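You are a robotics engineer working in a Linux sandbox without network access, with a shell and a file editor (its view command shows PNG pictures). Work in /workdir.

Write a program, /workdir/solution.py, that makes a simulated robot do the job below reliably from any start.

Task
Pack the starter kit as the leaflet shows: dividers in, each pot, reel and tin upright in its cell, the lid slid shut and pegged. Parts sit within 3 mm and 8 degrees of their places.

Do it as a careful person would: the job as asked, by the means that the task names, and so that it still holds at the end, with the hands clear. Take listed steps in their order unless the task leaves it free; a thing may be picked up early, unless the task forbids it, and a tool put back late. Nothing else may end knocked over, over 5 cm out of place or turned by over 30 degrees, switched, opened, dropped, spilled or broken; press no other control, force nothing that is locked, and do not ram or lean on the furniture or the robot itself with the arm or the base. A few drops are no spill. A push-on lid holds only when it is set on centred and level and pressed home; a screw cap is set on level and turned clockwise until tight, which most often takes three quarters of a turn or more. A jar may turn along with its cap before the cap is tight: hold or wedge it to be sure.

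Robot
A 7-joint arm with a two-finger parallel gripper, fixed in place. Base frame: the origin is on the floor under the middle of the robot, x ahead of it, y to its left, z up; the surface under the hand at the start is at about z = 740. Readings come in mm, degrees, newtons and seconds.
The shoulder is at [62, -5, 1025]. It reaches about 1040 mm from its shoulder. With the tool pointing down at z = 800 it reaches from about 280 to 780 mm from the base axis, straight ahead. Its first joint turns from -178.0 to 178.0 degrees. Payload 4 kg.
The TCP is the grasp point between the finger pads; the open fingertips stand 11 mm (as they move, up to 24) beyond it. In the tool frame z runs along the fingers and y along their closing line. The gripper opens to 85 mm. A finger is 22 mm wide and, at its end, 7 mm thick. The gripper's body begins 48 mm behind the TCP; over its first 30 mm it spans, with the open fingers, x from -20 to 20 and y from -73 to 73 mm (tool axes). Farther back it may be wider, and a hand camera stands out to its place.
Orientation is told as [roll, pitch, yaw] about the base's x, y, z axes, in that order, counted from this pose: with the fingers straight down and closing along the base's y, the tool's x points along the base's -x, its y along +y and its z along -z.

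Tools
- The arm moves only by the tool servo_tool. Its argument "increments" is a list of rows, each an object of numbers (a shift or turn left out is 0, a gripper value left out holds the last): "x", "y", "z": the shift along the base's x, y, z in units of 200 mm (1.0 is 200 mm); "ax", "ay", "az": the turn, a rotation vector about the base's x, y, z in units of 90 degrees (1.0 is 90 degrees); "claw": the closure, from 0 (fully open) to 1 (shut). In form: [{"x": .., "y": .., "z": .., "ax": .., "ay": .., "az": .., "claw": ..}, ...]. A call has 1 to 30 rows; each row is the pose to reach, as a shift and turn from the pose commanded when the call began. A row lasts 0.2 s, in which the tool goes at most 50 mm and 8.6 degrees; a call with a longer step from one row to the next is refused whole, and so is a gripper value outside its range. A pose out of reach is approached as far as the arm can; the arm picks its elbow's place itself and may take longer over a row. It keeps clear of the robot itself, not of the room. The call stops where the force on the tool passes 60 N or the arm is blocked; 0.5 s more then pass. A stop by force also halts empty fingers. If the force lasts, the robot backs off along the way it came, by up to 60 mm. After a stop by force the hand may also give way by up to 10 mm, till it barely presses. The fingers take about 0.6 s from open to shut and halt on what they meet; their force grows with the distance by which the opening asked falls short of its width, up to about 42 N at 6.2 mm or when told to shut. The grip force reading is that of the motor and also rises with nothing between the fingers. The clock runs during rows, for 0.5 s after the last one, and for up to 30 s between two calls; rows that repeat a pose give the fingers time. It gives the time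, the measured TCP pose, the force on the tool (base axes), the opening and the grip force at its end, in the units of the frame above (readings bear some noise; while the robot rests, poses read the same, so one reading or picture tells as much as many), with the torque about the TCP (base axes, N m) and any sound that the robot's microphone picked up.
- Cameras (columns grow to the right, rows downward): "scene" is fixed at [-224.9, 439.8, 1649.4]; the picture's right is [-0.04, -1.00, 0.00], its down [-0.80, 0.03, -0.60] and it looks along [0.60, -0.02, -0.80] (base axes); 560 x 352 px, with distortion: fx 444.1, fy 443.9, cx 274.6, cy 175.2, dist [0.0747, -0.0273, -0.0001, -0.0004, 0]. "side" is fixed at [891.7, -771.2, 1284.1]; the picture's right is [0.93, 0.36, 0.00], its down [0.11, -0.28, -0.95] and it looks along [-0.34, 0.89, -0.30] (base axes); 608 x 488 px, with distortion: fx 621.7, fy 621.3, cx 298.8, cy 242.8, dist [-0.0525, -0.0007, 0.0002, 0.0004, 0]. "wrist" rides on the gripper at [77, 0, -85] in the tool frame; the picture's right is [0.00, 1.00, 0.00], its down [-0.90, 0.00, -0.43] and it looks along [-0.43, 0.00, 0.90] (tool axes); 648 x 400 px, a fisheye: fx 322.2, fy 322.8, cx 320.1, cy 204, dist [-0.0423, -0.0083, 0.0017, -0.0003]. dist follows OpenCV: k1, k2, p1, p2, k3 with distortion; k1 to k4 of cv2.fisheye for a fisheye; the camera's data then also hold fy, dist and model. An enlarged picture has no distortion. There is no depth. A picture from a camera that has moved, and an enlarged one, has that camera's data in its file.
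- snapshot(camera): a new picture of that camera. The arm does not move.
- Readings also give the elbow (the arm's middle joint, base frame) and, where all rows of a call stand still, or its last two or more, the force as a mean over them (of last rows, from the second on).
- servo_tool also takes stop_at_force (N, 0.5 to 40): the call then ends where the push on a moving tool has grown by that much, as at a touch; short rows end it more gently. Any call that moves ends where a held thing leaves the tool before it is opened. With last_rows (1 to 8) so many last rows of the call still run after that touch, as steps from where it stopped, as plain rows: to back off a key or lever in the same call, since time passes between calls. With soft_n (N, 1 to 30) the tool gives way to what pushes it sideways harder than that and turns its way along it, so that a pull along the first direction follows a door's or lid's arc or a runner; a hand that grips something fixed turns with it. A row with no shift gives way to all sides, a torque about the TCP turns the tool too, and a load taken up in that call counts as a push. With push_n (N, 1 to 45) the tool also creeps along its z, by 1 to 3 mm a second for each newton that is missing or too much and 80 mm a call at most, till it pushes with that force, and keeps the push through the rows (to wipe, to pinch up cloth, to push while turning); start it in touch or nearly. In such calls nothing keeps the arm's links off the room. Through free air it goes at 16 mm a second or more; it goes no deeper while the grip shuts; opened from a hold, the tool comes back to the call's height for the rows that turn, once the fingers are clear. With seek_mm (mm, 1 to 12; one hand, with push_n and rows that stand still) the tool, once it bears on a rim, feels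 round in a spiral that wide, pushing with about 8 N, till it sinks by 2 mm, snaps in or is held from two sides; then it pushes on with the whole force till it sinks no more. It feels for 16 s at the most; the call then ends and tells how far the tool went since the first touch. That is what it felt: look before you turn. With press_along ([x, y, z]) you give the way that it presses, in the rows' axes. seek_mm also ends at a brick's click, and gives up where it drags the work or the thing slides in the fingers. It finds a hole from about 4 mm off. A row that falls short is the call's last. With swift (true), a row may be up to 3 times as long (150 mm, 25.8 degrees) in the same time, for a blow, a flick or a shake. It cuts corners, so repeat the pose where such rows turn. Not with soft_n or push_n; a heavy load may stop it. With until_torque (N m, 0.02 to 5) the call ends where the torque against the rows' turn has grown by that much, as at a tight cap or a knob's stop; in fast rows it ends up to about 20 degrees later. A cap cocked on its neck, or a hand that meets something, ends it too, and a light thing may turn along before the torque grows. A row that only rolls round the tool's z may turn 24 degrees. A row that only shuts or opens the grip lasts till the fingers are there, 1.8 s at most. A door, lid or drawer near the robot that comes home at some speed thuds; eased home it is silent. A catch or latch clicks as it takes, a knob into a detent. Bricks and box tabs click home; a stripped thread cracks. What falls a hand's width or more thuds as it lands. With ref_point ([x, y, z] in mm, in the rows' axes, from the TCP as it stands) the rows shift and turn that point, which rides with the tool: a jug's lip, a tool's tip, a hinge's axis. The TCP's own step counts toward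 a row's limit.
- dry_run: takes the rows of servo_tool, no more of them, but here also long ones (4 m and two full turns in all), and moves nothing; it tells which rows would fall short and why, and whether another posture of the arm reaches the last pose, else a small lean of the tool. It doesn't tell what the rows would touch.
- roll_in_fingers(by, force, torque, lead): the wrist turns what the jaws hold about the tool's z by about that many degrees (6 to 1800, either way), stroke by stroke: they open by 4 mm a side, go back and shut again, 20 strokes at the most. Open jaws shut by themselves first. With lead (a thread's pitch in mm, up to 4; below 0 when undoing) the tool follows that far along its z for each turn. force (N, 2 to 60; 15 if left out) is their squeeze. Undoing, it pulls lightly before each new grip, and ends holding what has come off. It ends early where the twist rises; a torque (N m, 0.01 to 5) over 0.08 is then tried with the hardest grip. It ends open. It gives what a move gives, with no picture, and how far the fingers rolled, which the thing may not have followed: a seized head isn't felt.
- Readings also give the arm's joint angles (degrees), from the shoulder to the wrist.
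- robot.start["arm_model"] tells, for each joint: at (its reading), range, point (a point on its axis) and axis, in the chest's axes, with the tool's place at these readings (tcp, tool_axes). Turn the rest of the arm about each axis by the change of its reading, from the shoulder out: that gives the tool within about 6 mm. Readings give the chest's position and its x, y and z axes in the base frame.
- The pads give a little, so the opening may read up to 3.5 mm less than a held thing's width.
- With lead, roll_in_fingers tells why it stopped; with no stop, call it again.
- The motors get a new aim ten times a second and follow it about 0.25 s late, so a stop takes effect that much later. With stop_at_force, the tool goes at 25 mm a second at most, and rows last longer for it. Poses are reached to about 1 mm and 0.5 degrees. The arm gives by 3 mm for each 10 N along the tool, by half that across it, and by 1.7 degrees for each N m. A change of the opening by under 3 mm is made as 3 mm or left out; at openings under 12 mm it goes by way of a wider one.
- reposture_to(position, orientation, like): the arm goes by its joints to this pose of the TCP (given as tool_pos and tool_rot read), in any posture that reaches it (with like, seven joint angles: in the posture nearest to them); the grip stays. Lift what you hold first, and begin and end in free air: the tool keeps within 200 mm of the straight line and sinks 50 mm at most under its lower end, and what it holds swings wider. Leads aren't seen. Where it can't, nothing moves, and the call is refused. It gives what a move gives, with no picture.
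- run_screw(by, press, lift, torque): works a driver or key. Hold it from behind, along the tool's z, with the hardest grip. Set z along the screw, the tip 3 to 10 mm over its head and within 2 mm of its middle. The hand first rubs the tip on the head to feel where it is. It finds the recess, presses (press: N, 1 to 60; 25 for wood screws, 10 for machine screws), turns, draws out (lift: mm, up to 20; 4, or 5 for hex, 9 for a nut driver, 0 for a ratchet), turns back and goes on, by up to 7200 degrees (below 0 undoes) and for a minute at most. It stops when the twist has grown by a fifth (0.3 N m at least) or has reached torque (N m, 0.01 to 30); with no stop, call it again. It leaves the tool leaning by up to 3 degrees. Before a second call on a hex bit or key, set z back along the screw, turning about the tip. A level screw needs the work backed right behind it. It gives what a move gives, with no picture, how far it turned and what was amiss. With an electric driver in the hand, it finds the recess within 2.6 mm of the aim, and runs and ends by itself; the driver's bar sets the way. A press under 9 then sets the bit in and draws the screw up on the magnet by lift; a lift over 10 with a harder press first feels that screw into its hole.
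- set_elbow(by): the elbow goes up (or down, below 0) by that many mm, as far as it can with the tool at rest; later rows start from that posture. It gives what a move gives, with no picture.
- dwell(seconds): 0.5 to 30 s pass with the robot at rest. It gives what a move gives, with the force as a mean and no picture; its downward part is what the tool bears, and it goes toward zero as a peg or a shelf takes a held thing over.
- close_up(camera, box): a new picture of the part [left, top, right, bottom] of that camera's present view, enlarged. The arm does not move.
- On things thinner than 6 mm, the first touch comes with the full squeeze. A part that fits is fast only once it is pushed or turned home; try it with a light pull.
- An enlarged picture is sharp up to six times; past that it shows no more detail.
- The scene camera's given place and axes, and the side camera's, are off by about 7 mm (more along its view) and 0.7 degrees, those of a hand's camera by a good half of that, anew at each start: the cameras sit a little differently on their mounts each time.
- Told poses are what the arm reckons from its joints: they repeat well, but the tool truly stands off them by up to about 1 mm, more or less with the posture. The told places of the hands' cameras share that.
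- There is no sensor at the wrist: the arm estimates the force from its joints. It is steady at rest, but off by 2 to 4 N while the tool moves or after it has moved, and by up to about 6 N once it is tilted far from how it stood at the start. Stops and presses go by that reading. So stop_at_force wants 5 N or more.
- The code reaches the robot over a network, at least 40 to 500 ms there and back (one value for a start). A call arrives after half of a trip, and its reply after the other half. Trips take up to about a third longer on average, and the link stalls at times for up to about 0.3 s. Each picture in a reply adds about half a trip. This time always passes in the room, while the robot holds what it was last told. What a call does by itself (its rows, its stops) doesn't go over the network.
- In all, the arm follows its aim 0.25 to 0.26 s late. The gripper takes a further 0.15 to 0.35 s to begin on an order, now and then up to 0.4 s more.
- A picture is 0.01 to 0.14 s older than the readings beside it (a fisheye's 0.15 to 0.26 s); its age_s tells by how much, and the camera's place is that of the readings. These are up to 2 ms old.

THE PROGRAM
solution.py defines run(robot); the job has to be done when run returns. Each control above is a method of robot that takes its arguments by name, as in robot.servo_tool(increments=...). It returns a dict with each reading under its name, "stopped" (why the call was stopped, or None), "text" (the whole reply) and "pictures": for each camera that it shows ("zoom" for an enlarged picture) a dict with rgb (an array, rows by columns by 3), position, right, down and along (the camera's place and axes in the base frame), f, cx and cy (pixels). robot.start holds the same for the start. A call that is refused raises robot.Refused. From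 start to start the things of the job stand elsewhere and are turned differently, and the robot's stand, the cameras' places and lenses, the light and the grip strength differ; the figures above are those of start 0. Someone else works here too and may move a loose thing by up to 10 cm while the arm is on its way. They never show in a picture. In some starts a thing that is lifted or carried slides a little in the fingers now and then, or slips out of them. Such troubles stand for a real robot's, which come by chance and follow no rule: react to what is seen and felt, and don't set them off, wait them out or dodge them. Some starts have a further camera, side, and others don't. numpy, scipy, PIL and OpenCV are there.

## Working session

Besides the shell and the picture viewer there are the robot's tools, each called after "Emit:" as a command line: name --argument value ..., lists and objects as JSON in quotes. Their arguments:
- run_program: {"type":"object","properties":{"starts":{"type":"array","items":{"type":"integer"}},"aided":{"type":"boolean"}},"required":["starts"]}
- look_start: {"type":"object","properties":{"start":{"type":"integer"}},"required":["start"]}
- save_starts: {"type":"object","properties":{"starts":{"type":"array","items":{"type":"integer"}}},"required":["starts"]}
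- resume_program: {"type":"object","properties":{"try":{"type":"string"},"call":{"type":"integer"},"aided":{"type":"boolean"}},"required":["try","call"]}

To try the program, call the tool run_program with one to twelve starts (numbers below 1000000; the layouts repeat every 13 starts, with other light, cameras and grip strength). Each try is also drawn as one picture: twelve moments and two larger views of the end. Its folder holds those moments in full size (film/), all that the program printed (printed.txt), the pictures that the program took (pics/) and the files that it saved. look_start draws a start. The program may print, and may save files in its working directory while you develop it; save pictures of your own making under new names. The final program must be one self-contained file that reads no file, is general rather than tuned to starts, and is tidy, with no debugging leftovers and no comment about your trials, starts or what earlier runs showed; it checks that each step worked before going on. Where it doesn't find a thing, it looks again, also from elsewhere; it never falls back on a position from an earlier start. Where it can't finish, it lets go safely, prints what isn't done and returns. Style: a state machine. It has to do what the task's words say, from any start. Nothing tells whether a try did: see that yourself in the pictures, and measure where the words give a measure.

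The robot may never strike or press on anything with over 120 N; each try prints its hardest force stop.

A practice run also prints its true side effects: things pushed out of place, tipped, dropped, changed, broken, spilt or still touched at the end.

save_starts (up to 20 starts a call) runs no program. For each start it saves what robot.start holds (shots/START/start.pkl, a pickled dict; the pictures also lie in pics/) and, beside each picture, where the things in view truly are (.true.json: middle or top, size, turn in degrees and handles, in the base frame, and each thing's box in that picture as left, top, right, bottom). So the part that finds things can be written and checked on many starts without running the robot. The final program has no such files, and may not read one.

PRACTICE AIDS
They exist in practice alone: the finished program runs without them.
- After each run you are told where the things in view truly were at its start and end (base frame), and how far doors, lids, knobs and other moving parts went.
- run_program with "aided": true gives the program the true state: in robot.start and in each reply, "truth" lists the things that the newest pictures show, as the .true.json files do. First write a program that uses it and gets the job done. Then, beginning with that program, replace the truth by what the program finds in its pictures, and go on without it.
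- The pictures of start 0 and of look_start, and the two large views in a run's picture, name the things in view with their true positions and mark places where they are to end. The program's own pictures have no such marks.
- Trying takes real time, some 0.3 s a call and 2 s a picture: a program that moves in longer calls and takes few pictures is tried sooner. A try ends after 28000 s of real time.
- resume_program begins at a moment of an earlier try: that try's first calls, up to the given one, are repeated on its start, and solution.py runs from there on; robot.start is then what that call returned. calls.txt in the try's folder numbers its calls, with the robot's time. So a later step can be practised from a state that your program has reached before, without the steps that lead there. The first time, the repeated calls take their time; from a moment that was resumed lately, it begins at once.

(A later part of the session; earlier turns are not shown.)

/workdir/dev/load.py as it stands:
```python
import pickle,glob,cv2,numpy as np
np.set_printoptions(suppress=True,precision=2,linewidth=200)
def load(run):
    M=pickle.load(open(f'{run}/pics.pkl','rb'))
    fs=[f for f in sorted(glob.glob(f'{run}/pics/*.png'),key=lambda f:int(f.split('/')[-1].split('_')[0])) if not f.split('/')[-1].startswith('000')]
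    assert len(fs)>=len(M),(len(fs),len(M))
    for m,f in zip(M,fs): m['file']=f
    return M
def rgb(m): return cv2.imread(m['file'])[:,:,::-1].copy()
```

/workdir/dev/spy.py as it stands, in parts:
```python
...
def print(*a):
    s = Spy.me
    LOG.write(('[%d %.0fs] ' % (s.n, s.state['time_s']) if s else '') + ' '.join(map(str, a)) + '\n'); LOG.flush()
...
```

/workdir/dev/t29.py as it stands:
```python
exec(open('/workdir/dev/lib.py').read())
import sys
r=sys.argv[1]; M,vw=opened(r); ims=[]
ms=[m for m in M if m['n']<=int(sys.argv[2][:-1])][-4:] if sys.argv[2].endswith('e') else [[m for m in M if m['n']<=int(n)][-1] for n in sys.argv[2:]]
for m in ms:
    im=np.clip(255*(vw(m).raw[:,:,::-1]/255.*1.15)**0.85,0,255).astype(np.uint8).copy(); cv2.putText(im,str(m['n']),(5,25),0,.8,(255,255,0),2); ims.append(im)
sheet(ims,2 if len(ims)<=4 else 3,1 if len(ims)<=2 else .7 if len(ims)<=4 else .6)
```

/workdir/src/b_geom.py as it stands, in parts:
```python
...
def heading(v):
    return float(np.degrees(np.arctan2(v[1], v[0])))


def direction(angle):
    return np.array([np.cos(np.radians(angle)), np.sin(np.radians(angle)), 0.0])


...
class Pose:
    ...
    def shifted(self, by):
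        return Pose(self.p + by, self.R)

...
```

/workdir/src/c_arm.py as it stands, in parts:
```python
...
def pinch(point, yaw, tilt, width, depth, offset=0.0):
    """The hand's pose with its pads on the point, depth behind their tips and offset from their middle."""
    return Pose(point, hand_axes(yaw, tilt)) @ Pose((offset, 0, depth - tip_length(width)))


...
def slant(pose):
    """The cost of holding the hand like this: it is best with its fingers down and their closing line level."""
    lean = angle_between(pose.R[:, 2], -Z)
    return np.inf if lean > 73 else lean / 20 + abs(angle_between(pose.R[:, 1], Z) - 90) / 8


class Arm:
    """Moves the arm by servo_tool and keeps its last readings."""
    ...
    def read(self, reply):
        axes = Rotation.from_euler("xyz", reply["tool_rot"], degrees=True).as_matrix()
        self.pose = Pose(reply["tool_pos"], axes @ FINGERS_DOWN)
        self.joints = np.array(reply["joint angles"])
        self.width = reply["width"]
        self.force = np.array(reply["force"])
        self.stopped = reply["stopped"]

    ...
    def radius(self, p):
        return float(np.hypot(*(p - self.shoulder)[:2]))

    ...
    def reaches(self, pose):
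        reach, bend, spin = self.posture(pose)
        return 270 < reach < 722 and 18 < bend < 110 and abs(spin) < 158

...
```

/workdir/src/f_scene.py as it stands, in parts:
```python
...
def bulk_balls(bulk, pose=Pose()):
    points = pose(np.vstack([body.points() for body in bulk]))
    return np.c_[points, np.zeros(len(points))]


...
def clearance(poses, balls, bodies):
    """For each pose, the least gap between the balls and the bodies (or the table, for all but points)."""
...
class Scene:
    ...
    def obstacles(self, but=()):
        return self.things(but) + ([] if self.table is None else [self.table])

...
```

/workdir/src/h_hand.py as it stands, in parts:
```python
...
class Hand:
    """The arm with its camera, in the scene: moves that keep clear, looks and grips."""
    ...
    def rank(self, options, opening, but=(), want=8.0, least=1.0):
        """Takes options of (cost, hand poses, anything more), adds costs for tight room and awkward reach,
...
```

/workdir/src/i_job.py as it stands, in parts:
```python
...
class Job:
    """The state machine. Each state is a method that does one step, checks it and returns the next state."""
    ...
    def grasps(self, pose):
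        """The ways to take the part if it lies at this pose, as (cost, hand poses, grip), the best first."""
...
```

```bash
cd /workdir && cat src/e_shapes.py; cat src/c_arm.py
```

```text
# ---------------------------------------------------------------- the parts

def outline(solid, eye, change, crease=None, spacing=4.0):
    """The edges round a cuboid as seen from the eye; with crease also those within its outline."""
    rows, corners = [], np.array([solid.low, solid.high])
    for (a, b, c), high_b, high_c in itertools.product(((0, 1, 2), (1, 0, 2), (2, 0, 1)), (0, 1), (0, 1)):
        ends = corners.copy()
        ends[:, b], ends[:, c] = corners[high_b, b], corners[high_c, c]
        faces = [np.eye(3)[b] * (2 * high_b - 1), np.eye(3)[c] * (2 * high_c - 1)]
        shown = [face for face in faces if face @ (eye - ends[0]) > 0]
        hidden = [face for face in faces if face @ (eye - ends[0]) <= 0]
        gap = min(spacing, (ends[1, a] - ends[0, a]) / 5)
        if len(shown) == 1:
            rows.append(edge(*ends, hidden[0], change, gap))
        elif len(shown) == 2 and crease is not None and shown[1][2] > 0:
            rows.append(edge(*ends, shown[0], crease, gap))
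    return rows


def round_outline(radius, low, high, eye, change):
    """The outline of a cylinder about z as seen from the eye."""
    rows = []
    for z, outer in ((low, eye[2] < low), (high, eye[2] > high)):
        rim = ring(z * Z, radius, change, 48)
        facing = (rim[:, 6:9] * (eye - rim[:, :3])).sum(1) > 0
        rows.append(rim[facing != outer])
    if np.hypot(*eye[:2]) > 1.3 * radius:
        spread = np.degrees(np.arccos(radius / np.hypot(*eye[:2])))
        for out in (direction(heading(eye) + spread), direction(heading(eye) - spread)):
            rows.append(edge(radius * out + low * Z, radius * out + high * Z, out, change, 2.0))
    return rows


# A way to hold a part: the hand's pose in the part's frame, the width that it grips, its opening before,
# how much higher it may stay, and how the part moves as the fingers shut.
Grip = collections.namedtuple("Grip", "cost pose width opening rise gives", defaults=(1.5, Pose()))

# A way to put a part down: its pose over a spot of the table, and that of the hand which takes it up next.
Rest = collections.namedtuple("Rest", "cost pose then", defaults=(None,))


class Box:
    """Origin on the table under its middle; x points to the open end with the peg hole."""
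    RIM, LEDGE, FLOOR = 63.0, 52.0, 8.0
    HOLE = np.array([110.5, 0.0, LEDGE])
    OUTSIDE = Solid((-121.5, -61, 0), (121.5, 61, RIM))
    solids = [Solid((-121.5, 52, 0), (95.5, 61, RIM)), Solid((-121.5, -61, 0), (95.5, -52, RIM)),
              Solid((90, 56, 0), (121.5, 61, RIM)), Solid((90, -61, 0), (121.5, -56, RIM)),
              Solid((-121.5, -61, 0), (-116.5, 61, RIM)), Solid((-121.5, -61, 0), (-112.5, 61, LEDGE)),
              Solid((99.5, -61, 0), (121.5, 61, LEDGE))]

    @classmethod
    def edges(cls, eye):
        rows = [edge((-121.5, -58, cls.RIM), (-121.5, 58, cls.RIM), -X, GREENER if eye[0] > -121 else DARKER),
                edge((-116.5, -50, cls.RIM), (-116.5, 50, cls.RIM), X, DARKER, 8),
                edge((-112.5, -50, cls.LEDGE), (-112.5, 50, cls.LEDGE), X, DARKER),
                edge((99.5, -50, cls.LEDGE), (99.5, 50, cls.LEDGE), -X, DARKER),
                edge((121.5, -53, cls.LEDGE), (121.5, 53, cls.LEDGE), X, GREENER if eye[0] < 121 else DARKER)]
        for side in (1, -1):
            rows.append(edge((-113, side * 52, cls.RIM), (92, side * 52, cls.RIM), -side * Y, DARKER, 6))
            rows.append(edge((-118, side * 61, cls.RIM), (118, side * 61, cls.RIM), side * Y,
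                             GREENER if side * eye[1] < 64 else DARKER))
            if side * eye[1] > 70:
                rows.append(edge((-118, side * 61, 0), (118, side * 61, 0), side * Y, GREENER, 8))
        return np.vstack(rows)


class Rack:
    """Origin on the table under its middle; x runs along its slots."""
    solids = [Solid((-40, -70, 0), (40, 70, 5))]
    FILLED = Solid((-54, -70, 0), (54, 70, 33))
    slots = [Pose((0, y, 5)) for y in (-54, -18, 18, 54)]

    @classmethod
    def edges(cls, eye):
        return np.vstack(outline(cls.solids[0], eye, LIGHTER))


class Divider:
    """Origin in the middle of its lower edge; x runs along it. The long one has notches on top, a short one below."""
    HEIGHT = 28.0
    centre, colour, distance = 14 * Z, "brown", 220

    def __init__(self, length, notches=(), change=GREENER):
        self.length, self.notches, self.change = length, notches, change
        self.bulk = self.solids = [Solid((-length / 2, -2, 0), (length / 2, 2, self.HEIGHT))]

    def over_wood(self):
        return Divider(self.length, self.notches, ANY)

    def edges(self, eye):
        rows = np.vstack(outline(self.bulk[0], eye, self.change, self.change))
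        for x in self.notches:
            rows = rows[(np.abs(rows[:, 0] - x) > 6) | (rows[:, 2] < 20)]
        return rows

    def grips(self):
        """By its faces, from above or below; if it leans the fingers may right it. Or flat, by its edges."""
        places = [x for x in (0, 17, -17, 35, -35, 60, -60, 88, -88) if abs(x) < self.length / 2 - 14]
        for x, yaw, tilt in itertools.product(places, (0, 180), (0, 30, -30)):
            cost = abs(x) / 20 + abs(tilt) / 15
            faces = pinch((x, 0, 9.5 + abs(tilt) / 6), yaw, tilt, 4, 0)
            for (more, side), lean in itertools.product(((0, Pose()), (17, Pose(2 * self.centre, turn(180 * X)))), (0, 20, -20)):
                yield Grip(cost + more + abs(lean) / 5, side @ faces, 4, 16 + 0.7 * abs(lean), 6,
                           side @ Pose(R=turn(lean * X)) @ side.inv())
            for side, opening in itertools.product((90, -90), (42, 34)):
                edges = Pose(self.centre, turn(side * X)) @ pinch((x, 0, -2), yaw, tilt, self.HEIGHT, 0)
                yield Grip(cost + 50 - opening / 8, edges, self.HEIGHT, opening, 3.5 + abs(tilt) / 5)

    def rests(self):
        """Upright. Or flat on top of a pot, where the fingers can get round it. Or aslant, to topple over."""
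        yield Rest(0, Pose())
        for side in (1, -1):
            lying = Pose(42 * Z, turn(side * 90 * X)) @ Pose(-self.centre)
            for x, yaw in itertools.product((35, -35), (0, 180)):
                yield Rest(2, lying, lying @ Pose(R=turn(-side * 20 * X)) @ pinch((x, 0, 9.5), yaw, 0, 4, 0))
            yield Rest(8, Pose(14 * Z, turn(side * 150 * X)) @ Pose(-self.centre))


class Round:
    """What pots and the peg share: they are gripped across their axis and turned in quarter turns."""
    TILTS = ((0, -40, 4.4), (0, 50, -3.7), (0, 0, 0), (3, -125, 2.5), (3.5, 130, -2.5), (6, 90, 0), (6, -90, 0), (10, 180, 0))
    solids, distance = [], 170

    def grips(self):
        width = 2 * self.radius
        for spin, (cost, tilt, offset), z, play in itertools.product(spins(15), self.TILTS, self.waists, (16, 8, 4)):
            yield Grip(cost + abs(z - self.waists[0]) / 8 + (16 - play) / 3, pinch(z * Z, 0, tilt, width, 3, offset),
                       width, width + play, self.radius / 4, spin)

    def rests(self):
        for end in ENDS:
            lying = Pose(self.radius * Z, turn(90 * Y)) @ end @ Pose(-self.centre)
            yield Rest(4, lying, pinch(self.radius * Z, 0, 50, 2 * self.radius, 3))
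        yield Rest(10, Pose(self.height * Z, turn(180 * X)))


class Rim:
    """The edge round a pot's top: all that shows of it in its cell."""
    solids = []

    def __init__(self, radius, height, change):
        self.rows = ring(height * Z, radius, change, 48)

    def edges(self, eye):
        return self.rows


class Pot(Round):
    """A pot, reel or tin. Origin in the middle of its foot."""
    radius, waists, centre = 19.0, (20.0, 7.0, 32.0), 20 * Z

    def __init__(self, name):
        self.is_reel, self.is_tin = "reel" in name, "tin" in name
        self.colour, self.height = ("white", 38.0) if self.is_tin else (name.split()[0], 40.0)
        self.rounding = 0.0 if self.is_reel else 1.3
        self.bulk = [Column(self.radius, self.height)]
        self.tops = [Rim(self.radius, self.height - self.rounding, ANY)] + [Rim(17.8, self.height, DARKER)] * self.is_tin

    def edges(self, eye):
        """Seen from below, a clear pot shows the outline of its beads."""
        if -eye[2] > np.hypot(*eye[:2]) and not (self.is_reel or self.is_tin):
            return ring(2 * Z, 16.6, ANY, 48)
        return np.vstack(round_outline(self.radius, self.rounding, self.height - self.rounding, eye, ANY))

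    def grips(self):
        """Lying in a cell, it offers only its ends or its upper third."""
        yield from super().grips()
        for spin, tilt in itertools.product(spins(15), (90, -90)):
            ends = pinch(self.height / 2 * Z, 0, 90, self.height, 0) @ level((0, 0, 0), tilt)
            yield Grip(6, ends, self.height, self.height + 7, 12, spin)
            for cost, opening in ((10, 42), (13, 35)):
                yield Grip(cost, pinch(self.centre, 0, tilt, 33, -9.5), 33, opening, 2.5, spin)

    def rests(self):
        yield Rest(0, Pose())
        yield from super().rests()


class Lid:
    """Origin in the middle of its underside; x points to the end with the ring."""
    NOSE, HALF_WIDTH = -119.0, 55.5
    RING = np.array([108.0, 0.0, 4.0])
    KNOB = pinch((0, 0, 6), 0, 0, 14, 0)
    centre, colour, distance = 14 * Z, "brown", 260
    solids = [Solid((-24, -6.3, 4), (24, 6.3, 22.5))]
    bulk = [Solid((NOSE, -HALF_WIDTH, 0), (-NOSE, HALF_WIDTH, 5)), Solid((-25, -7, 4), (25, 7, 24))]

    def edges(self, eye):
        rows = outline(self.solids[0], eye, GREENER) + [ring(self.RING, 7, BLUER, 16)]
        for inset, change in ((0, LIGHTER), (2.8, DARKER)):
            nose, tail, side = -113 + inset, 119 - inset, 54.5 - inset
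            rows += [edge((nose, -50, 4), (nose, 50, 4), -X, change),
                     edge((tail, -50, 4), (tail, 50, 4), X, change),
                     edge((-108, side, 4), (114, side, 4), Y, change),
                     edge((-108, -side, 4), (114, -side, 4), -Y, change)]
        return np.vstack(rows)

    def grips(self):
        """By its knob, across it or end to end; the fingers may turn it a little as they shut."""
        for x, yaw, tilt, skew in itertools.product((0, 12, -12), range(0, 360, 90), range(0, 60, 5), (0, 8, -8)):
            width = 50 if yaw % 180 else 14
            if width == 14 or not x:
                pose = tips_above(pinch((x, 0, 12), yaw, tilt, width, 6), width, 5.5)
                yield Grip(tilt / 20 + abs(x) / 6 + abs(skew) / 3 + width / 25, pose, width, width + 24,
                           gives=level((0, 0, 0), skew))

    def rests(self):
        return [Rest(0, Pose(), end @ self.KNOB) for end in ENDS]


class Peg(Round):
    """Origin on the tip of its shaft; z runs to its head."""
    radius, waists, height = 8.0, (22.5,), 32.0
    centre, colour = 25 * Z, "brass"
    bulk = [Column(3, 18), Column(radius, 14, Pose(18 * Z))]

    def edges(self, eye):
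        return np.vstack(round_outline(self.radius, 18, 30.8, eye, BLUER) + round_outline(3, 1.5, 17, eye, ANY))


class Part:
    """A thing to pack. home is its place in the box, pose where it was last seen (None if lost).

    A part is in doubt if it may have fallen over; lost_at is where to look for it first.
    """

    def __init__(self, name, shape, home):
        self.name, self.shape, self.home = name, shape, home
        self.pose = self.lost_at = None
        self.packed = self.in_doubt = self.handled = False

    @property
    def centre(self):
        return self.pose(self.shape.centre)

    def doubt(self):
        self.in_doubt = True
        self.lost_at = self.lost_at if self.pose is None else self.centre


def kit_parts():
    """The parts and their places, in the order of the leaflet."""
    parts = [Part("long divider", Divider(211, (-54, 0, 54)), level((-6.5, 0, Box.FLOOR)))]
    parts += [Part("short divider", Divider(103), level((x, 0, Box.FLOOR), 90)) for x in (-60.5, -6.5, 47.5)]
    rows = {27: ("purple pot", "green pot", "yellow pot", "red pot"),
            -27: ("clasp tin", "blue reel", "white reel", "pink pot")}
    parts += [Part(name, Pot(name), level((x, y, Box.FLOOR)))
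              for y, names in rows.items() for x, name in zip((74.5, 20.5, -33.5, -87.5), names)]
    return parts + [Part("lid", Lid(), level((2.5, 0, Box.LEDGE))), Part("peg", Peg(), level(Box.HOLE - 14 * Z))]

# ---------------------------------------------------------------- the arm

UPPER_ARM, FOREARM, WRIST_TO_TCP = 421.0, 314.0, 310.0
FULL_OPENING = 85.0
OUT_OF_REACH = "out of reach"


def tip_length(opening):
    """How far the fingertips stand beyond the TCP."""
    return float(np.sqrt(57.2 ** 2 - (opening / 2 - 5.5) ** 2) - 32.7)


def pinch(point, yaw, tilt, width, depth, offset=0.0):
    """The hand's pose with its pads on the point, depth behind their tips and offset from their middle."""
    return Pose(point, hand_axes(yaw, tilt)) @ Pose((offset, 0, depth - tip_length(width)))


def tips_above(pose, opening, z):
    """The hand's pose, raised as far as needed to keep the fingertips above z."""
    corners = [(x, y * (opening / 2 + 7.5), tip_length(opening)) for x in (-11, 11) for y in (-1, 1)]
    return pose.raised(max(0.0, z - pose(corners)[:, 2].min()))


def slant(pose):
    """The cost of holding the hand like this: it is best with its fingers down and their closing line level."""
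    lean = angle_between(pose.R[:, 2], -Z)
    return np.inf if lean > 73 else lean / 20 + abs(angle_between(pose.R[:, 1], Z) - 90) / 8


class Arm:
    """Moves the arm by servo_tool and keeps its last readings."""

    def __init__(self, robot):
        self.robot = robot
        model = robot.start["arm_model"]
        self.shoulder = np.array(robot.start["chest position"]) + [*model["point"][0][:2], 0.0]
        self.read(robot.start)
        self.aim = self.pose

    def read(self, reply):
        axes = Rotation.from_euler("xyz", reply["tool_rot"], degrees=True).as_matrix()
        self.pose = Pose(reply["tool_pos"], axes @ FINGERS_DOWN)
        self.joints = np.array(reply["joint angles"])
        self.width = reply["width"]
        self.force = np.array(reply["force"])
        self.stopped = reply["stopped"]

    def azimuth(self, p):
        return heading(p - self.shoulder)

    def radius(self, p):
        return float(np.hypot(*(p - self.shoulder)[:2]))

    def around(self, radius, azimuth, z):
        return np.array([*(self.shoulder + radius * direction(azimuth))[:2], z])

    def posture(self, pose):
        """Shoulder-to-wrist distance, wrist bend and last joint's angle, with the elbow up."""
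        along = pose.R[:, 2]
        span = pose.p - WRIST_TO_TCP * along - self.shoulder
        reach = np.linalg.norm(span)
        cosine = (UPPER_ARM ** 2 + reach ** 2 - FOREARM ** 2) / (2 * UPPER_ARM * reach)
        lift = np.degrees(np.arccos(np.clip(cosine, -1, 1)))
        elbow = UPPER_ARM * turn(lift * unit(np.cross(span, Z))) @ unit(span)
        hinge = unit(np.cross(along, span - elbow))
        spin = np.degrees(np.arctan2(np.cross(pose.R[:, 1], hinge) @ along, pose.R[:, 1] @ hinge))
        return reach, angle_between(span - elbow, along), spin

    def reaches(self, pose):
        reach, bend, spin = self.posture(pose)
        return 270 < reach < 722 and 18 < bend < 110 and abs(spin) < 158

    def strain(self, pose):
        """0 for an easy pose, about 1.5 at the edge of what the arm reaches."""
        reach, bend, spin = self.posture(pose)
        return max(0, (340 - reach) / 45, (reach - 700) / 15, (45 - bend) / 13, (bend - 95) / 10,
                   (abs(spin) - 128) / 20)

    def route(self, start, goal, polar=False):
        """The way from start to goal as a function of 0..1; the last joint keeps off its stop."""
        leans = [turn_vector(swing(-Z, pose.R[:, 2])) for pose in (start, goal)]
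        yaws = [heading((turn(-lean) @ pose.R @ FINGERS_DOWN)[:, 0])
                for lean, pose in zip(leans, (start, goal))]
        sweep = wrap(self.azimuth(goal.p) - self.azimuth(start.p))
        expected = self.posture(goal)[2] - self.posture(start)[2] + sweep
        twist = wrap(yaws[1] - yaws[0])
        if abs(twist) > 20:
            twist = expected + wrap(twist - expected)

        def pose_at(s):
            p = start.p + s * (goal.p - start.p)
            if polar:
                p = self.around((1 - s) * self.radius(start.p) + s * self.radius(goal.p),
                                self.azimuth(start.p) + s * sweep, p[2])
            return Pose(p, turn((1 - s) * leans[0] + s * leans[1]) @ hand_axes(yaws[0] + s * twist))
        return pose_at

    def steps(self, start, goal, step, polar=False):
        """Poses from start to goal, at most step apart, eased in and out on longer ways."""
        pose_at = self.route(start, goal, polar)
        probes = [pose_at(s) for s in np.linspace(0, 1, 9)]
        rows = 8 * max(max(np.linalg.norm(b.p - a.p) / step,
                           np.linalg.norm(turn_vector(b.R @ a.R.T)) / min(7.5, step))
                       for a, b in zip(probes, probes[1:]))
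        weights = np.ones(int(rows) + 1)
        if step > 10 and rows > 1:
            weights = np.r_[0.4, weights, 0.4]
        return [pose_at(s) for s in np.cumsum(weights) / weights.sum()]

    def follow(self, poses, opening=None, **options):
        """Runs through the poses. True if it was not stopped."""
        for chunk in np.array_split(np.arange(len(poses)), (len(poses) + 29) // 30):
            rows = []
            for index in chunk:
                shift = (poses[index].p - self.aim.p) / 200
                twist = turn_vector(poses[index].R @ self.aim.R.T) / 90
                rows.append(dict(zip(("x", "y", "z", "ax", "ay", "az"), map(float, [*shift, *twist]))))
                if opening is not None:
                    rows[-1]["claw"] = float(np.clip(1 - opening / FULL_OPENING, 0, 1))
            reply = self.robot.servo_tool(increments=rows, **options)
            self.read(reply)
            if OUT_OF_REACH in reply["text"] and self.misses(poses[chunk[-1]], 2, 1):
                self.stopped = self.stopped or OUT_OF_REACH
                print('reach', [line for line in reply["text"].split("\n") if OUT_OF_REACH in line][0][-130:])  #D
            if self.stopped:
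                self.aim = self.pose
                return False
            self.aim = poses[chunk[-1]]
        return True

    def line(self, *goals, step=30.0, **options):
        """Goes through the goals in straight lines. True if it was not stopped."""
        poses = [self.aim]
        for goal in goals:
            poses += self.steps(poses[-1], goal, step)
        return self.follow(poses[1:], **options)

    def misses(self, goal, shift, twist):
        return (np.linalg.norm(self.pose.p - goal.p) > shift
                or np.linalg.norm(turn_vector(self.pose.R @ goal.R.T)) > twist)

    def settle(self):
        """In free air the arm stands close to its aim: keeps the remembered aim from drifting."""
        miss = self.pose.p - self.aim.p
        twist = turn_vector(self.pose.R @ self.aim.R.T)
        share = 1.0 if self.misses(self.aim, 2.5, 1.5) else 0.25
        self.aim = Pose(self.aim.p + share * miss, turn(share * twist) @ self.aim.R)

    def open_to(self, opening):
        self.follow([self.aim], opening=opening)

    def raise_elbow(self):
        self.read(self.robot.set_elbow(by=300))

    def unwind(self):
        """Turns the hand on the spot till the last joint is mid-range."""
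        twists = np.linspace(0, self.joints[6], 2 + int(abs(self.joints[6]) / 7.5))
        self.follow([self.aim @ level((0, 0, 0), twist) for twist in twists[1:]])

    def twisted(self):
        """Has the elbow swung out, or the wrist bent the other way?"""
        return abs(self.joints[2]) > 25 or self.joints[5] < 0

    def straighten(self):
        """High in free air: brings the joints back to their plain posture."""
        angles = Rotation.from_matrix(self.aim.R @ FINGERS_DOWN).as_euler("xyz", degrees=True)
        plain = [self.azimuth(self.aim.p), 10, 0, 90, 0, 60, 0]
        try:
            self.read(self.robot.reposture_to(position=self.aim.p.tolist(), orientation=angles.tolist(), like=plain))
            self.aim = self.pose
            print('repostured', self.joints)  #D
        except self.robot.Refused:
            print('reposture refused', self.joints, traceback.format_exc()[-300:])  #D
            self.raise_elbow()
```

```bash
cd /workdir && cat dev/res.py dev/drive.py dev/helpers.py | head -120; cat dev/ed.py; cat dev/lib.py; ls runs/032_start301 | head -30; grep -n "==\|Trouble\|drag\|examined\|DROPPED" runs/032_start301/log.txt | cut -c1-170 | tail -50
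```

```text
exec(open('/workdir/dev/drive.py').read())
FROM=open('/workdir/dev/from.txt').read().strip()

import copy, os
CK = {}
def checkpoint(job, state, place=None):
    h = job.hand
    CK[Spy.me.n + 0.5 * (place is not None)] = pickle.dumps(dict(t=Spy.me.state['time_s'], state=state.__name__, place=place, flags=(job.surveyed, job.rack_seen, job.box_placed), middle=job.middle, facing=job.facing, shoulder=job.arm.shoulder, scene=job.scene, part=job.part, aim=job.arm.aim,
                                     hand={k: v for k, v in h.__dict__.items() if k not in ('robot', 'scene', 'arm')}))
    pickle.dump(CK, open('ck.pkl', 'wb'))
def make_job(robot):
    global JOB
    import sys, types
    mod = sys.modules.setdefault(__name__, types.ModuleType(__name__)); mod.__dict__.update(globals())
    robot = Spy(robot)
    if robot.start['time_s'] < 1:
        JOB = job = Job(robot); return job, job.begin
    cks = [pickle.loads(b) for b in pickle.load(open('/workdir/runs/%s/ck.pkl' % FROM, 'rb')).values()]
    c = min(cks, key=lambda c: abs(c['t'] - robot.start['time_s'])); print('resume', c['state'], c['t'])
    JOB = job = Job.__new__(Job); job.robot = robot; job.scene = c['scene']; job.part = c['part']; job.middle = c['middle']; job.facing = c['facing']; job.visits = collections.Counter(); job.views = []; job.surveyed, job.rack_seen, job.box_placed = c['flags']
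    job.hand = h = Hand.__new__(Hand); h.__dict__.update(c['hand']); h.robot = robot; h.scene = job.scene
    job.arm = h.arm = a = Arm.__new__(Arm); a.robot = robot; a.shoulder = c['shoulder']; a.aim = c['aim']
    a.read(robot.servo_tool(increments=[{}]))
    return job, getattr(job, c['state'])
def run(robot):
    job, state = make_job(robot)
    try: job.run(state)
    except Exception: print(traceback.format_exc())
    builtins.print('packed', sum(p.packed for p in job.scene.parts), 'troubles', sum(n for (s, _), n in job.visits.items() if s == job.recover))

def tpose(t):
    c = np.array(t['centre'])
    if 'peg' in t['name'] and 'block' not in t['name']:
        if t['tilt'] > 150: return Pose(c + 16 * Z, turn(180 * X))
        if t['tilt'] < 30: return Pose(c - 16 * Z)
        return None
    return level([*c[:2], t['foot_top_z'][0]], t['yaw'])
def nearest(pose, name):
    ts = true({'peg': 'locking', 'lid': 'sliding'}.get(name, name.split()[0] if 'divider' not in name and name != 'kit box' else name))
    return min(ts, key=lambda t: np.linalg.norm(np.array(t['centre']) - pose.p)) if ts else None
def err(pose, name):
    if pose is None: return 'none'
    t = nearest(pose, name)
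    if t is None: return ''
    if tpose(t) is None or 30 < t['tilt'] < 150: return 'true %s yaw %s tilt %s; mine %s %s' % (t['centre'], t['yaw'], t['tilt'], pose(16 * Z), pose.R[:, 2].round(2).tolist())
    return 'err %s %.1f' % ((pose.p - tpose(t).p), wrap(pose.yaw - t['yaw'], 180))
JOB = None
def inbox(part):
    b = true('kit box'); t = nearest(JOB.scene.box @ part.home, part.name)
    if not b or t is None: return ''
    return '%s at %s yaw %.0f tilt %s z %s' % (part.name, (Pose(tpose(b[0]).p, JOB.scene.box.R).inv()(t['centre']) - part.home.p)[:2], wrap(t['yaw'] - b[0]['yaw'] - part.home.yaw, 180), t['tilt'], t['foot_top_z'])
class Tab:
    def __init__(s, pts): s.h = cv2.convexHull(np.float32(pts)[:, :2].copy())
    def margin(s, p): return np.array([cv2.pointPolygonTest(s.h, (float(q[0]), float(q[1])), True) + 45 for q in p.reshape(-1, 3)]).reshape(p.shape[:-1])
Tab.distance = lambda s, p: np.full(p.shape[:-1], np.inf)
def from_truth(job):
    sc = job.scene; sc.box = tpose(true('kit box')[0])
    if sc.rack is None:
        sc.rack = Pose((tpose(true('long')[0]).p + tpose(true('short')[0]).p) / 2, tpose(true('long')[0]).R).at_height(TABLE)
        sc.table = Tab([t['centre'] for t in Spy.me.truth]); sc.peg_block = tpose(true('peg block')[0]) if true('peg block') else None
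    shorts = true('short')
    for p in sc.parts: p.packed = False
    for p in sc.parts:
        home = sc.box @ p.home
        if p.name == 'short divider':
            t = min(shorts, key=lambda t: np.linalg.norm(np.array(t['centre']) - home.p)); shorts.remove(t)
        else: t = nearest(home, p.name)
        p.pose = tpose(t) or p.pose
        if p.pose and np.linalg.norm(p.pose.p - home.p) < 3: p.packed = True
def held_error(hand):
    mine = hand.arm.pose @ hand.grip; part = hand.held; c = mine(part.shape.centre if not isinstance(part.shape, Lid) else 12 * Z); t = nearest(Pose(c), part.name)
    return '' if t is None else '%s tool %s tilt %s' % (part.name, hand.arm.pose.R.T @ (np.array(t['centre']) - c), t['tilt'])
def posed(part, pose):
    c = pose(part.shape.centre if not isinstance(part.shape, Lid) else 12 * Z) if not isinstance(part.shape, Peg) else pose(16 * Z); t = nearest(Pose(c), part.name)
    return 'at %s tilt %.0f %s' % (c, angle_between(pose.R[:, 2], Z), 'box' * JOB.scene.in_box(c)) + ('' if t is None else ' | err %s true tilt %s' % (c - t['centre'], t['tilt']))
def sub(path, old, new, count=1):
    path='/workdir/src/'+path if '/' not in path else path
    s=open(path).read(); assert old in s, (path, old); open(path,'w').write(s.replace(old,new,count))
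def between(path, a, b, new):
    path='/workdir/src/'+path if '/' not in path else path
    s=open(path).read(); i=s.index(a); j=s.index(b,i) if b else len(s); open(path,'w').write(s[:i]+new+s[j:])
import glob as _g
from scipy.optimize import least_squares
for _f in sorted(_g.glob("/workdir/src/[a-g]_*.py")): exec(compile("".join(l if not l.endswith("  #D\n") else "\n" for l in open(_f)),_f,"exec"))
exec(open('/workdir/dev/load.py').read())
def hand(m): return Pose(m['tool_pos'],Rotation.from_euler('xyz',m['tool_rot'],degrees=True).as_matrix()@FINGERS_DOWN)
def view(m,col=None,mount=None):
    v=View(dict(m['pic'],rgb=rgb(m)),hand(m),m['width']); v.raw=rgb(m); v.m=m
    if col is not None: v.balance(col)
    if mount is not None: v.correct(mount)
    return v
def tru(m,name,k=0): return [t for t in m['truth'] if name in t['name']][k]
def tpose(t): return level([*t['centre'][:2],t['foot_top_z'][0]],t['yaw'])
def draw(v,shape,pose,solids=(),im=None,gain=1.0):
    im=np.clip(255*(v.raw[:,:,::-1]/255.*gain)**0.8,0,255).astype(np.uint8).copy() if im is None else im
    s=Sighting(v,shape,pose,1.2,solids)
    if len(s.places):
        off,w=s.match(0.5)
        for p,o,k in zip(s.pixels,off,w):
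            good=k>0.5 and abs(o)<0.3*s.scale+0.7
            cv2.circle(im,(int(p[0]*16),int(p[1]*16)),16,(255,255,0) if good else (255,0,255),-1,cv2.LINE_AA,4)
    return im
def sheet(ims,cols,sc=1,out='/workdir/v/m.png'):
    ims=[cv2.resize(i,None,fx=sc,fy=sc,interpolation=cv2.INTER_AREA if sc<1 else cv2.INTER_CUBIC) for i in ims]
    H=max(i.shape[0] for i in ims);W=max(i.shape[1] for i in ims);M=np.zeros(((len(ims)+cols-1)//cols*H,cols*W,3),np.uint8)
    for k,i in enumerate(ims): M[k//cols*H:k//cols*H+i.shape[0],k%cols*W:k%cols*W+i.shape[1]]=i
    cv2.imwrite(out,M)
class Geo:
    """regress edge offsets on outward and z shifts per edge group"""
    def __init__(s): s.d={}
    def add(s,v,shape,P,key,solids=()):
        g=Sighting(v,shape,P,1.5,solids)
        if not len(g.places): return
        off,w=g.match(0.7)
        a=((v.project(P(g.places+0.1*g.rows[:,6:9]))-g.pixels)*g.normals).sum(1)*10/g.scale
        b=((v.project(P(g.places+0.1*Z))-g.pixels)*g.normals).sum(1)*10/g.scale
        for row,o,k,aa,bb in zip(g.rows,off/g.scale,w,a,b): s.d.setdefault(key(row),[]).append((o,k,aa,bb))
    def show(s):
        for k,v in sorted(s.d.items(),key=str):
            v=np.array(v); g=v[v[:,1]>.5]
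            if len(g)<10: print(k,len(v),'few'); continue
            x=least_squares(lambda x:np.r_[g[:,2:]@x-g[:,0],x[1]*.2],[0,0],loss='cauchy',f_scale=.2)
            print(k,len(v),'found %.2f'%(len(g)/len(v)),'med %.2f'%np.median(g[:,0]),'out,dz',x.x,'res %.2f'%np.median(np.abs(x.fun)))
def linekey(row): return ('x %.1f z %.1f'%(row[0],row[2]) if abs(row[6])>.99 else 'y %.1f z %.1f'%(row[1],row[2]) if abs(row[7])>.99 else 'ring z %.1f'%row[2])+' c%.1f'%row[9]
def survey(r,k=0,cal=True):
    M=load(r); S=[m for m in M if m['tag']=='survey']; col=np.median(np.vstack([view(m).table_colour() for m in S[:4]]),0)
    mount=np.zeros(6)
    if cal:
        import re
        for l in open(r+'/log.txt'):
            g=re.search(r'calib \[([^\]]*)\]',l)
            if g: mount=np.array(g.group(1).split(),float)
    T={}
    for m in S[4*k:4*k+4]:
        for t in m['truth']: T[(t['name'],tuple(t['centre']))]=t
    return [view(m,col,mount) for m in S[4*k:4*k+4]],list(T.values())
import re
def mount_of(r):
    mt=np.zeros(6)
    for l in open(r+'/log.txt'):
        g=re.search(r'calib \[([^\]]*)\]',l)
        if g: mt=np.array(g.group(1).split(),float)
    return mt
def opened(r):
    M=load(r); col=np.median(np.vstack([view(m).table_colour() for m in M[:7 if int(r.split("/")[-1][:3])>22 else 5]]),0); mt=mount_of(r)
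    return M,lambda m:view(m,col,mt)
calls.txt
ck.pkl
film
film.png
log.txt
pics
pics.pkl
printed.txt
solution.py
256:[244 569s] == make_room short divider
257:[244 569s] == choose short divider
258:[244 569s] == lift short divider
260:[246 576s] == nudge short divider
261:[246 576s] Trouble: no room or reach to take the short divider.
262:[246 576s] == recover short divider
263:[247 579s] == survey short divider
286:[263 603s] == choose short divider
287:[263 603s] == look_into_rack short divider
289:[265 622s] == choose short divider
290:[265 622s] == examine short divider
292:[274 642s] examined [641. 392. 760.] merit 1.56 at [640.9 391.6 742. ] tilt 90  | err [-1.1 -0.4  0. ] true tilt 90
293:[274 642s] == choose short divider
294:[274 642s] == make_room short divider
295:[274 642s] == choose short divider
296:[274 642s] == lift short divider
298:[276 650s] == nudge short divider
299:[276 650s] Trouble: no room or reach to take the short divider.
300:[276 650s] == recover short divider
301:[277 653s] == survey short divider
324:[293 676s] == choose short divider
325:[293 676s] == look_into_rack short divider
327:[295 695s] == choose short divider
328:[295 695s] == examine short divider
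330:[304 715s] examined [640.9 391.8 760. ] merit 1.58 at [641.  391.7 742. ] tilt 90  | err [-1.  -0.3  0. ] true tilt 90
331:[304 715s] == choose short divider
332:[304 715s] == make_room short divider
333:[304 715s] == choose short divider
334:[304 715s] == lift short divider
336:[306 722s] == nudge short divider
337:[306 722s] Trouble: no room or reach to take the short divider.
338:[306 722s] == recover short divider
339:[307 725s] == survey short divider
362:[323 748s] == choose short divider
363:[323 748s] == look_into_rack short divider
365:[325 765s] == choose short divider
366:[325 765s] == examine short divider
368:[333 784s] examined [641.1 391.7 760. ] merit 1.54 at [641.2 391.7 742. ] tilt 90  | err [-0.8 -0.3  0. ] true tilt 90
369:[333 784s] == choose short divider
370:[333 784s] == make_room short divider
371:[333 784s] == choose short divider
372:[333 784s] == lift short divider
374:[335 791s] == nudge short divider
375:[335 791s] Trouble: no room or reach to take the short divider.
376:[335 791s] == recover short divider
377:[336 794s] == survey short divider
400:[352 818s] == choose short divider
401:[352 818s] == look_into_rack short divider
403:[354 834s] == choose short divider
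404:[354 834s] == examine short divider
```

```bash
cd /workdir && sed -n 95,150p runs/032_start301/log.txt | cut -c1-190; python dev/t29.py runs/032_start301 274e
```

```text
[111 243s] == lift short divider
[113 250s] measure short divider 0.80 [0.6 0.  0.2] true [638.0, 389.0, 742.0] yaw -156.0 tilt 90; mine [637.1 386.8 742. ] [0.42, -0.91, -0.0]
[113 250s] == nudge short divider
[113 250s] drag [4.  3.3 0. ] [636.3 388.7 745. ]
[115 257s]  touch [ 0.1  0.7 -1.6] [-1.7 -1.6  5.2]
[116 259s]  dragged [ 4.7  3.7 -1.6] [-2.8 -2.3  5.7]
[117 260s] == choose short divider
[117 260s] == examine short divider
[126 282s] likeness 1.97 12.31
[126 282s] examined [636.3 388.7 760. ] merit 1.55 at [641.  391.7 742. ] tilt 90  | err [-1.  -0.3  0. ] true tilt 90
[126 282s] == choose short divider
[126 282s] == lift short divider
[128 288s] measure short divider 0.81 [ 0.1  0.  -0.1] true [642.0, 392.0, 742.0] yaw -156.0 tilt 90; mine [641.7 389.9 742. ] [0.42, -0.91, 0.0]
[128 288s] == nudge short divider
[128 288s] Trouble: no room or reach to take the short divider.
[128 288s] == recover short divider
[129 291s] == survey short divider
[143 313s] reposture refused [ 69.6   8.1 -39.8  94.    7.8  57.9  -6.6]  for u in s.truth]]; s.known = s.truth; s.last = r; s.n += 1
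    return self._answer()
           ~~~~~~~~~~~~^^
Refused: it found no way there; nothing moved

[145 314s] leaflet 0.98 [647.4 649.9 740. ] -46.092095764284934
[145 314s] found box [0.91, 0.32] 0.88 err [-1.2  0.1  0. ] 0.1
[145 314s] found purple [1.98]
[145 314s] found green [1.96]
[145 314s] found yellow [2.15, 0.36, 0.5]
[145 314s] found red [1.95]
[145 314s] found blue [2.2, 0.64, 0.39]
[145 314s] found pink [2.13]
[145 314s] found white [1.57, 2.55, 0.51, 0.42]
[145 314s] hole [0.6299999952316284, 0.2199999988079071]
[145 314s] found rack [0.97, 0.68] 0.84 err [-0.7  0.3  0. ] -0.0
[145 314s] found lid [0.86, 0.41, 0.4] [1.07, 0.61, 0.27, 0.28, 0.24, 0.25] 0.65 err [-0.9  0.1  0. ] -0.5 [-0.4954975720666539]
[145 314s] found block 0.92 err [-3.6  2.4  0. ] -87.0
[145 314s] found peg [1.45, 0.43, 0.29, -0.0, -0.02, -0.02] [array([ -0.6,  -0.6, -16. ])]
[145 314s] == choose short divider
[145 314s] == look_into_rack short divider
[147 332s] rack 0.83 short divider [0.0, 0.0, 0.0, 0.96]
[147 332s] == choose short divider
[147 332s] == examine short divider
[155 351s] likeness 2.12 13.37
[155 351s] examined [640.9 391.7 760. ] merit 1.57 at [641. 392. 742.] tilt 90  | err [-1. -0.  0.] true tilt 90
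[155 351s] == choose short divider
[155 351s] == make_room short divider
[155 351s] == choose short divider
[155 351s] == lift short divider
[157 358s] measure short divider 0.79 [-0.4  0.  -0.1] true [642.0, 392.0, 742.0] yaw -156.0 tilt 90; mine [641.4 390.1 742. ] [0.42, -0.91, -0.0]
[157 358s] == nudge short divider
[157 358s] Trouble: no room or reach to take the short divider.
[157 358s] == recover short divider
[158 361s] == survey short divider
[172 383s] reposture refused [ 64.4   7.  -29.1  94.4   4.8  57.5  -3.9]  for u in s.truth]]; s.known = s.truth; s.last = r; s.n += 1
```

View /workdir/v/m.png

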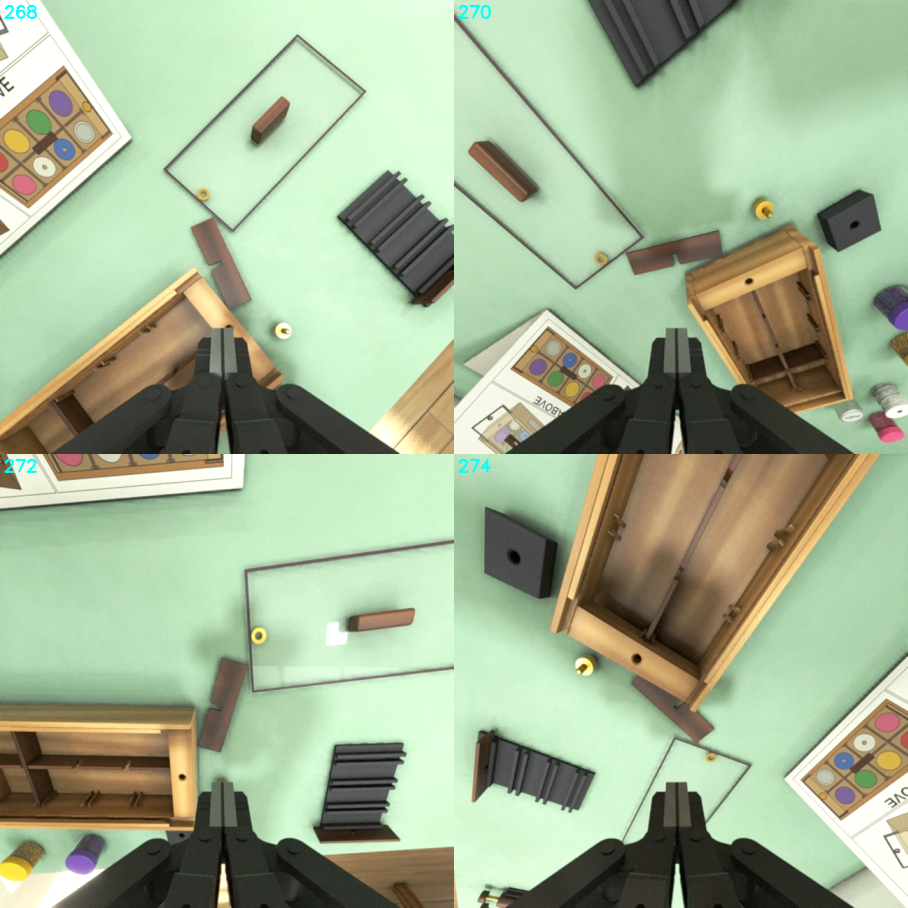

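```bash
cd /workdir && cat > dev/off.py <<'EOF'
# offline: load a checkpoint as a Job without a robot
import glob as _g, pickle, sys, types, time
for _f in sorted(_g.glob("/workdir/src/*.py")): exec(compile("".join(l if not l.endswith("  #D\n") else "\n" for l in open(_f)),_f,"exec"))
class _U(pickle.Unpickler):
    def find_class(s, m, n):
        return globals()[n] if n in globals() and not m.startswith(('numpy','builtins','collections','scipy')) else super().find_class(m, n)
import io
def job_at(run, n):
    CK = pickle.load(open('/workdir/runs/%s/ck.pkl' % run, 'rb')); c = _U(io.BytesIO(CK[n])).load()
    job = Job.__new__(Job); job.scene = c['scene']; job.part = c['part']; job.middle = c['middle']; job.facing = c['facing']; job.visits = collections.Counter(); job.views = []; job.surveyed, job.rack_seen, job.box_placed = c['flags']
    job.hand = h = Hand.__new__(Hand); h.__dict__.update(c['hand']); h.scene = job.scene
    job.arm = h.arm = a = Arm.__new__(Arm); a.shoulder = c['shoulder']; a.aim = a.pose = c['aim']; a.width = 0
    return job, c['state']
EOF
cat > dev/t33.py <<'EOF'
exec(open('/workdir/dev/off.py').read())
job, st = job_at('032_start301', 246); print(st)
hand, scene, part, shape = job.hand, job.scene, job.part, job.part.shape
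balls, bodies = bulk_balls(shape.bulk), scene.obstacles([part])
print(clearance([part.pose], balls, bodies), job.arm.radius(part.centre), scene.box.yaw, heading(part.pose.R[:,0]))
for length in (4,8,12,20,30,45,70):
    out=[]
    for a in np.arange(0,360,22.5):
        shift = length*direction(scene.box.yaw+a); path=[part.pose.shifted(s*shift) for s in np.linspace(.2,1,5)]
        c=clearance(path,balls,bodies).min()
        t=time.time(); g=job.grasps(path[-1]) if c>-1 else []
        out.append('%s'%('x' if c<-1 else len(g)))
    print(length,out,round(time.time()-t,2))
for x in (0,15,-15,30,-30):
    top=part.pose((x,0,14))*[1,1,0]+745*Z
    tips = [pinch(top, scene.box.yaw + yaw, tilt, 0, 0) for yaw in range(0, 360, 30) for tilt in (0, 20, 35)]
    print(x, len(hand.rank([(slant(t),[t]) for t in tips],0,but=[part],least=.3)), sum(job.arm.reaches(t) for t in tips))
EOF
python dev/t33.py
```

```text
recover
[0.51651248] 700.8573211770241 -50.82699597692272 -155.45814616432085
4 ['0', '0', '0', '0', '0', '0', 'x', 'x', 'x', 'x', 'x', '0', '0', '0', '0', '0'] 0.0
8 ['0', '0', '0', '0', '0', 'x', 'x', 'x', 'x', 'x', 'x', 'x', '0', '0', '0', '0'] 0.0
12 ['0', '0', '0', '0', '0', 'x', 'x', 'x', 'x', 'x', 'x', 'x', '0', '0', '0', '0'] 0.0
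20 ['0', '0', '0', '0', '0', 'x', 'x', 'x', 'x', 'x', 'x', 'x', '0', '0', '0', '0'] 0.0
30 ['0', '0', '0', '0', '0', 'x', 'x', 'x', 'x', 'x', 'x', 'x', '0', '0', '0', '0'] 0.0
45 ['0', '0', '0', '0', '0', 'x', 'x', 'x', 'x', 'x', 'x', 'x', 'x', 'x', '0', '0'] 0.0
70 ['0', '0', '0', '0', '0', 'x', 'x', 'x', 'x', 'x', 'x', 'x', 'x', 'x', '0', '0'] 0.0
0 11 23
15 7 23
-15 12 21
30 6 24
-30 5 9
```

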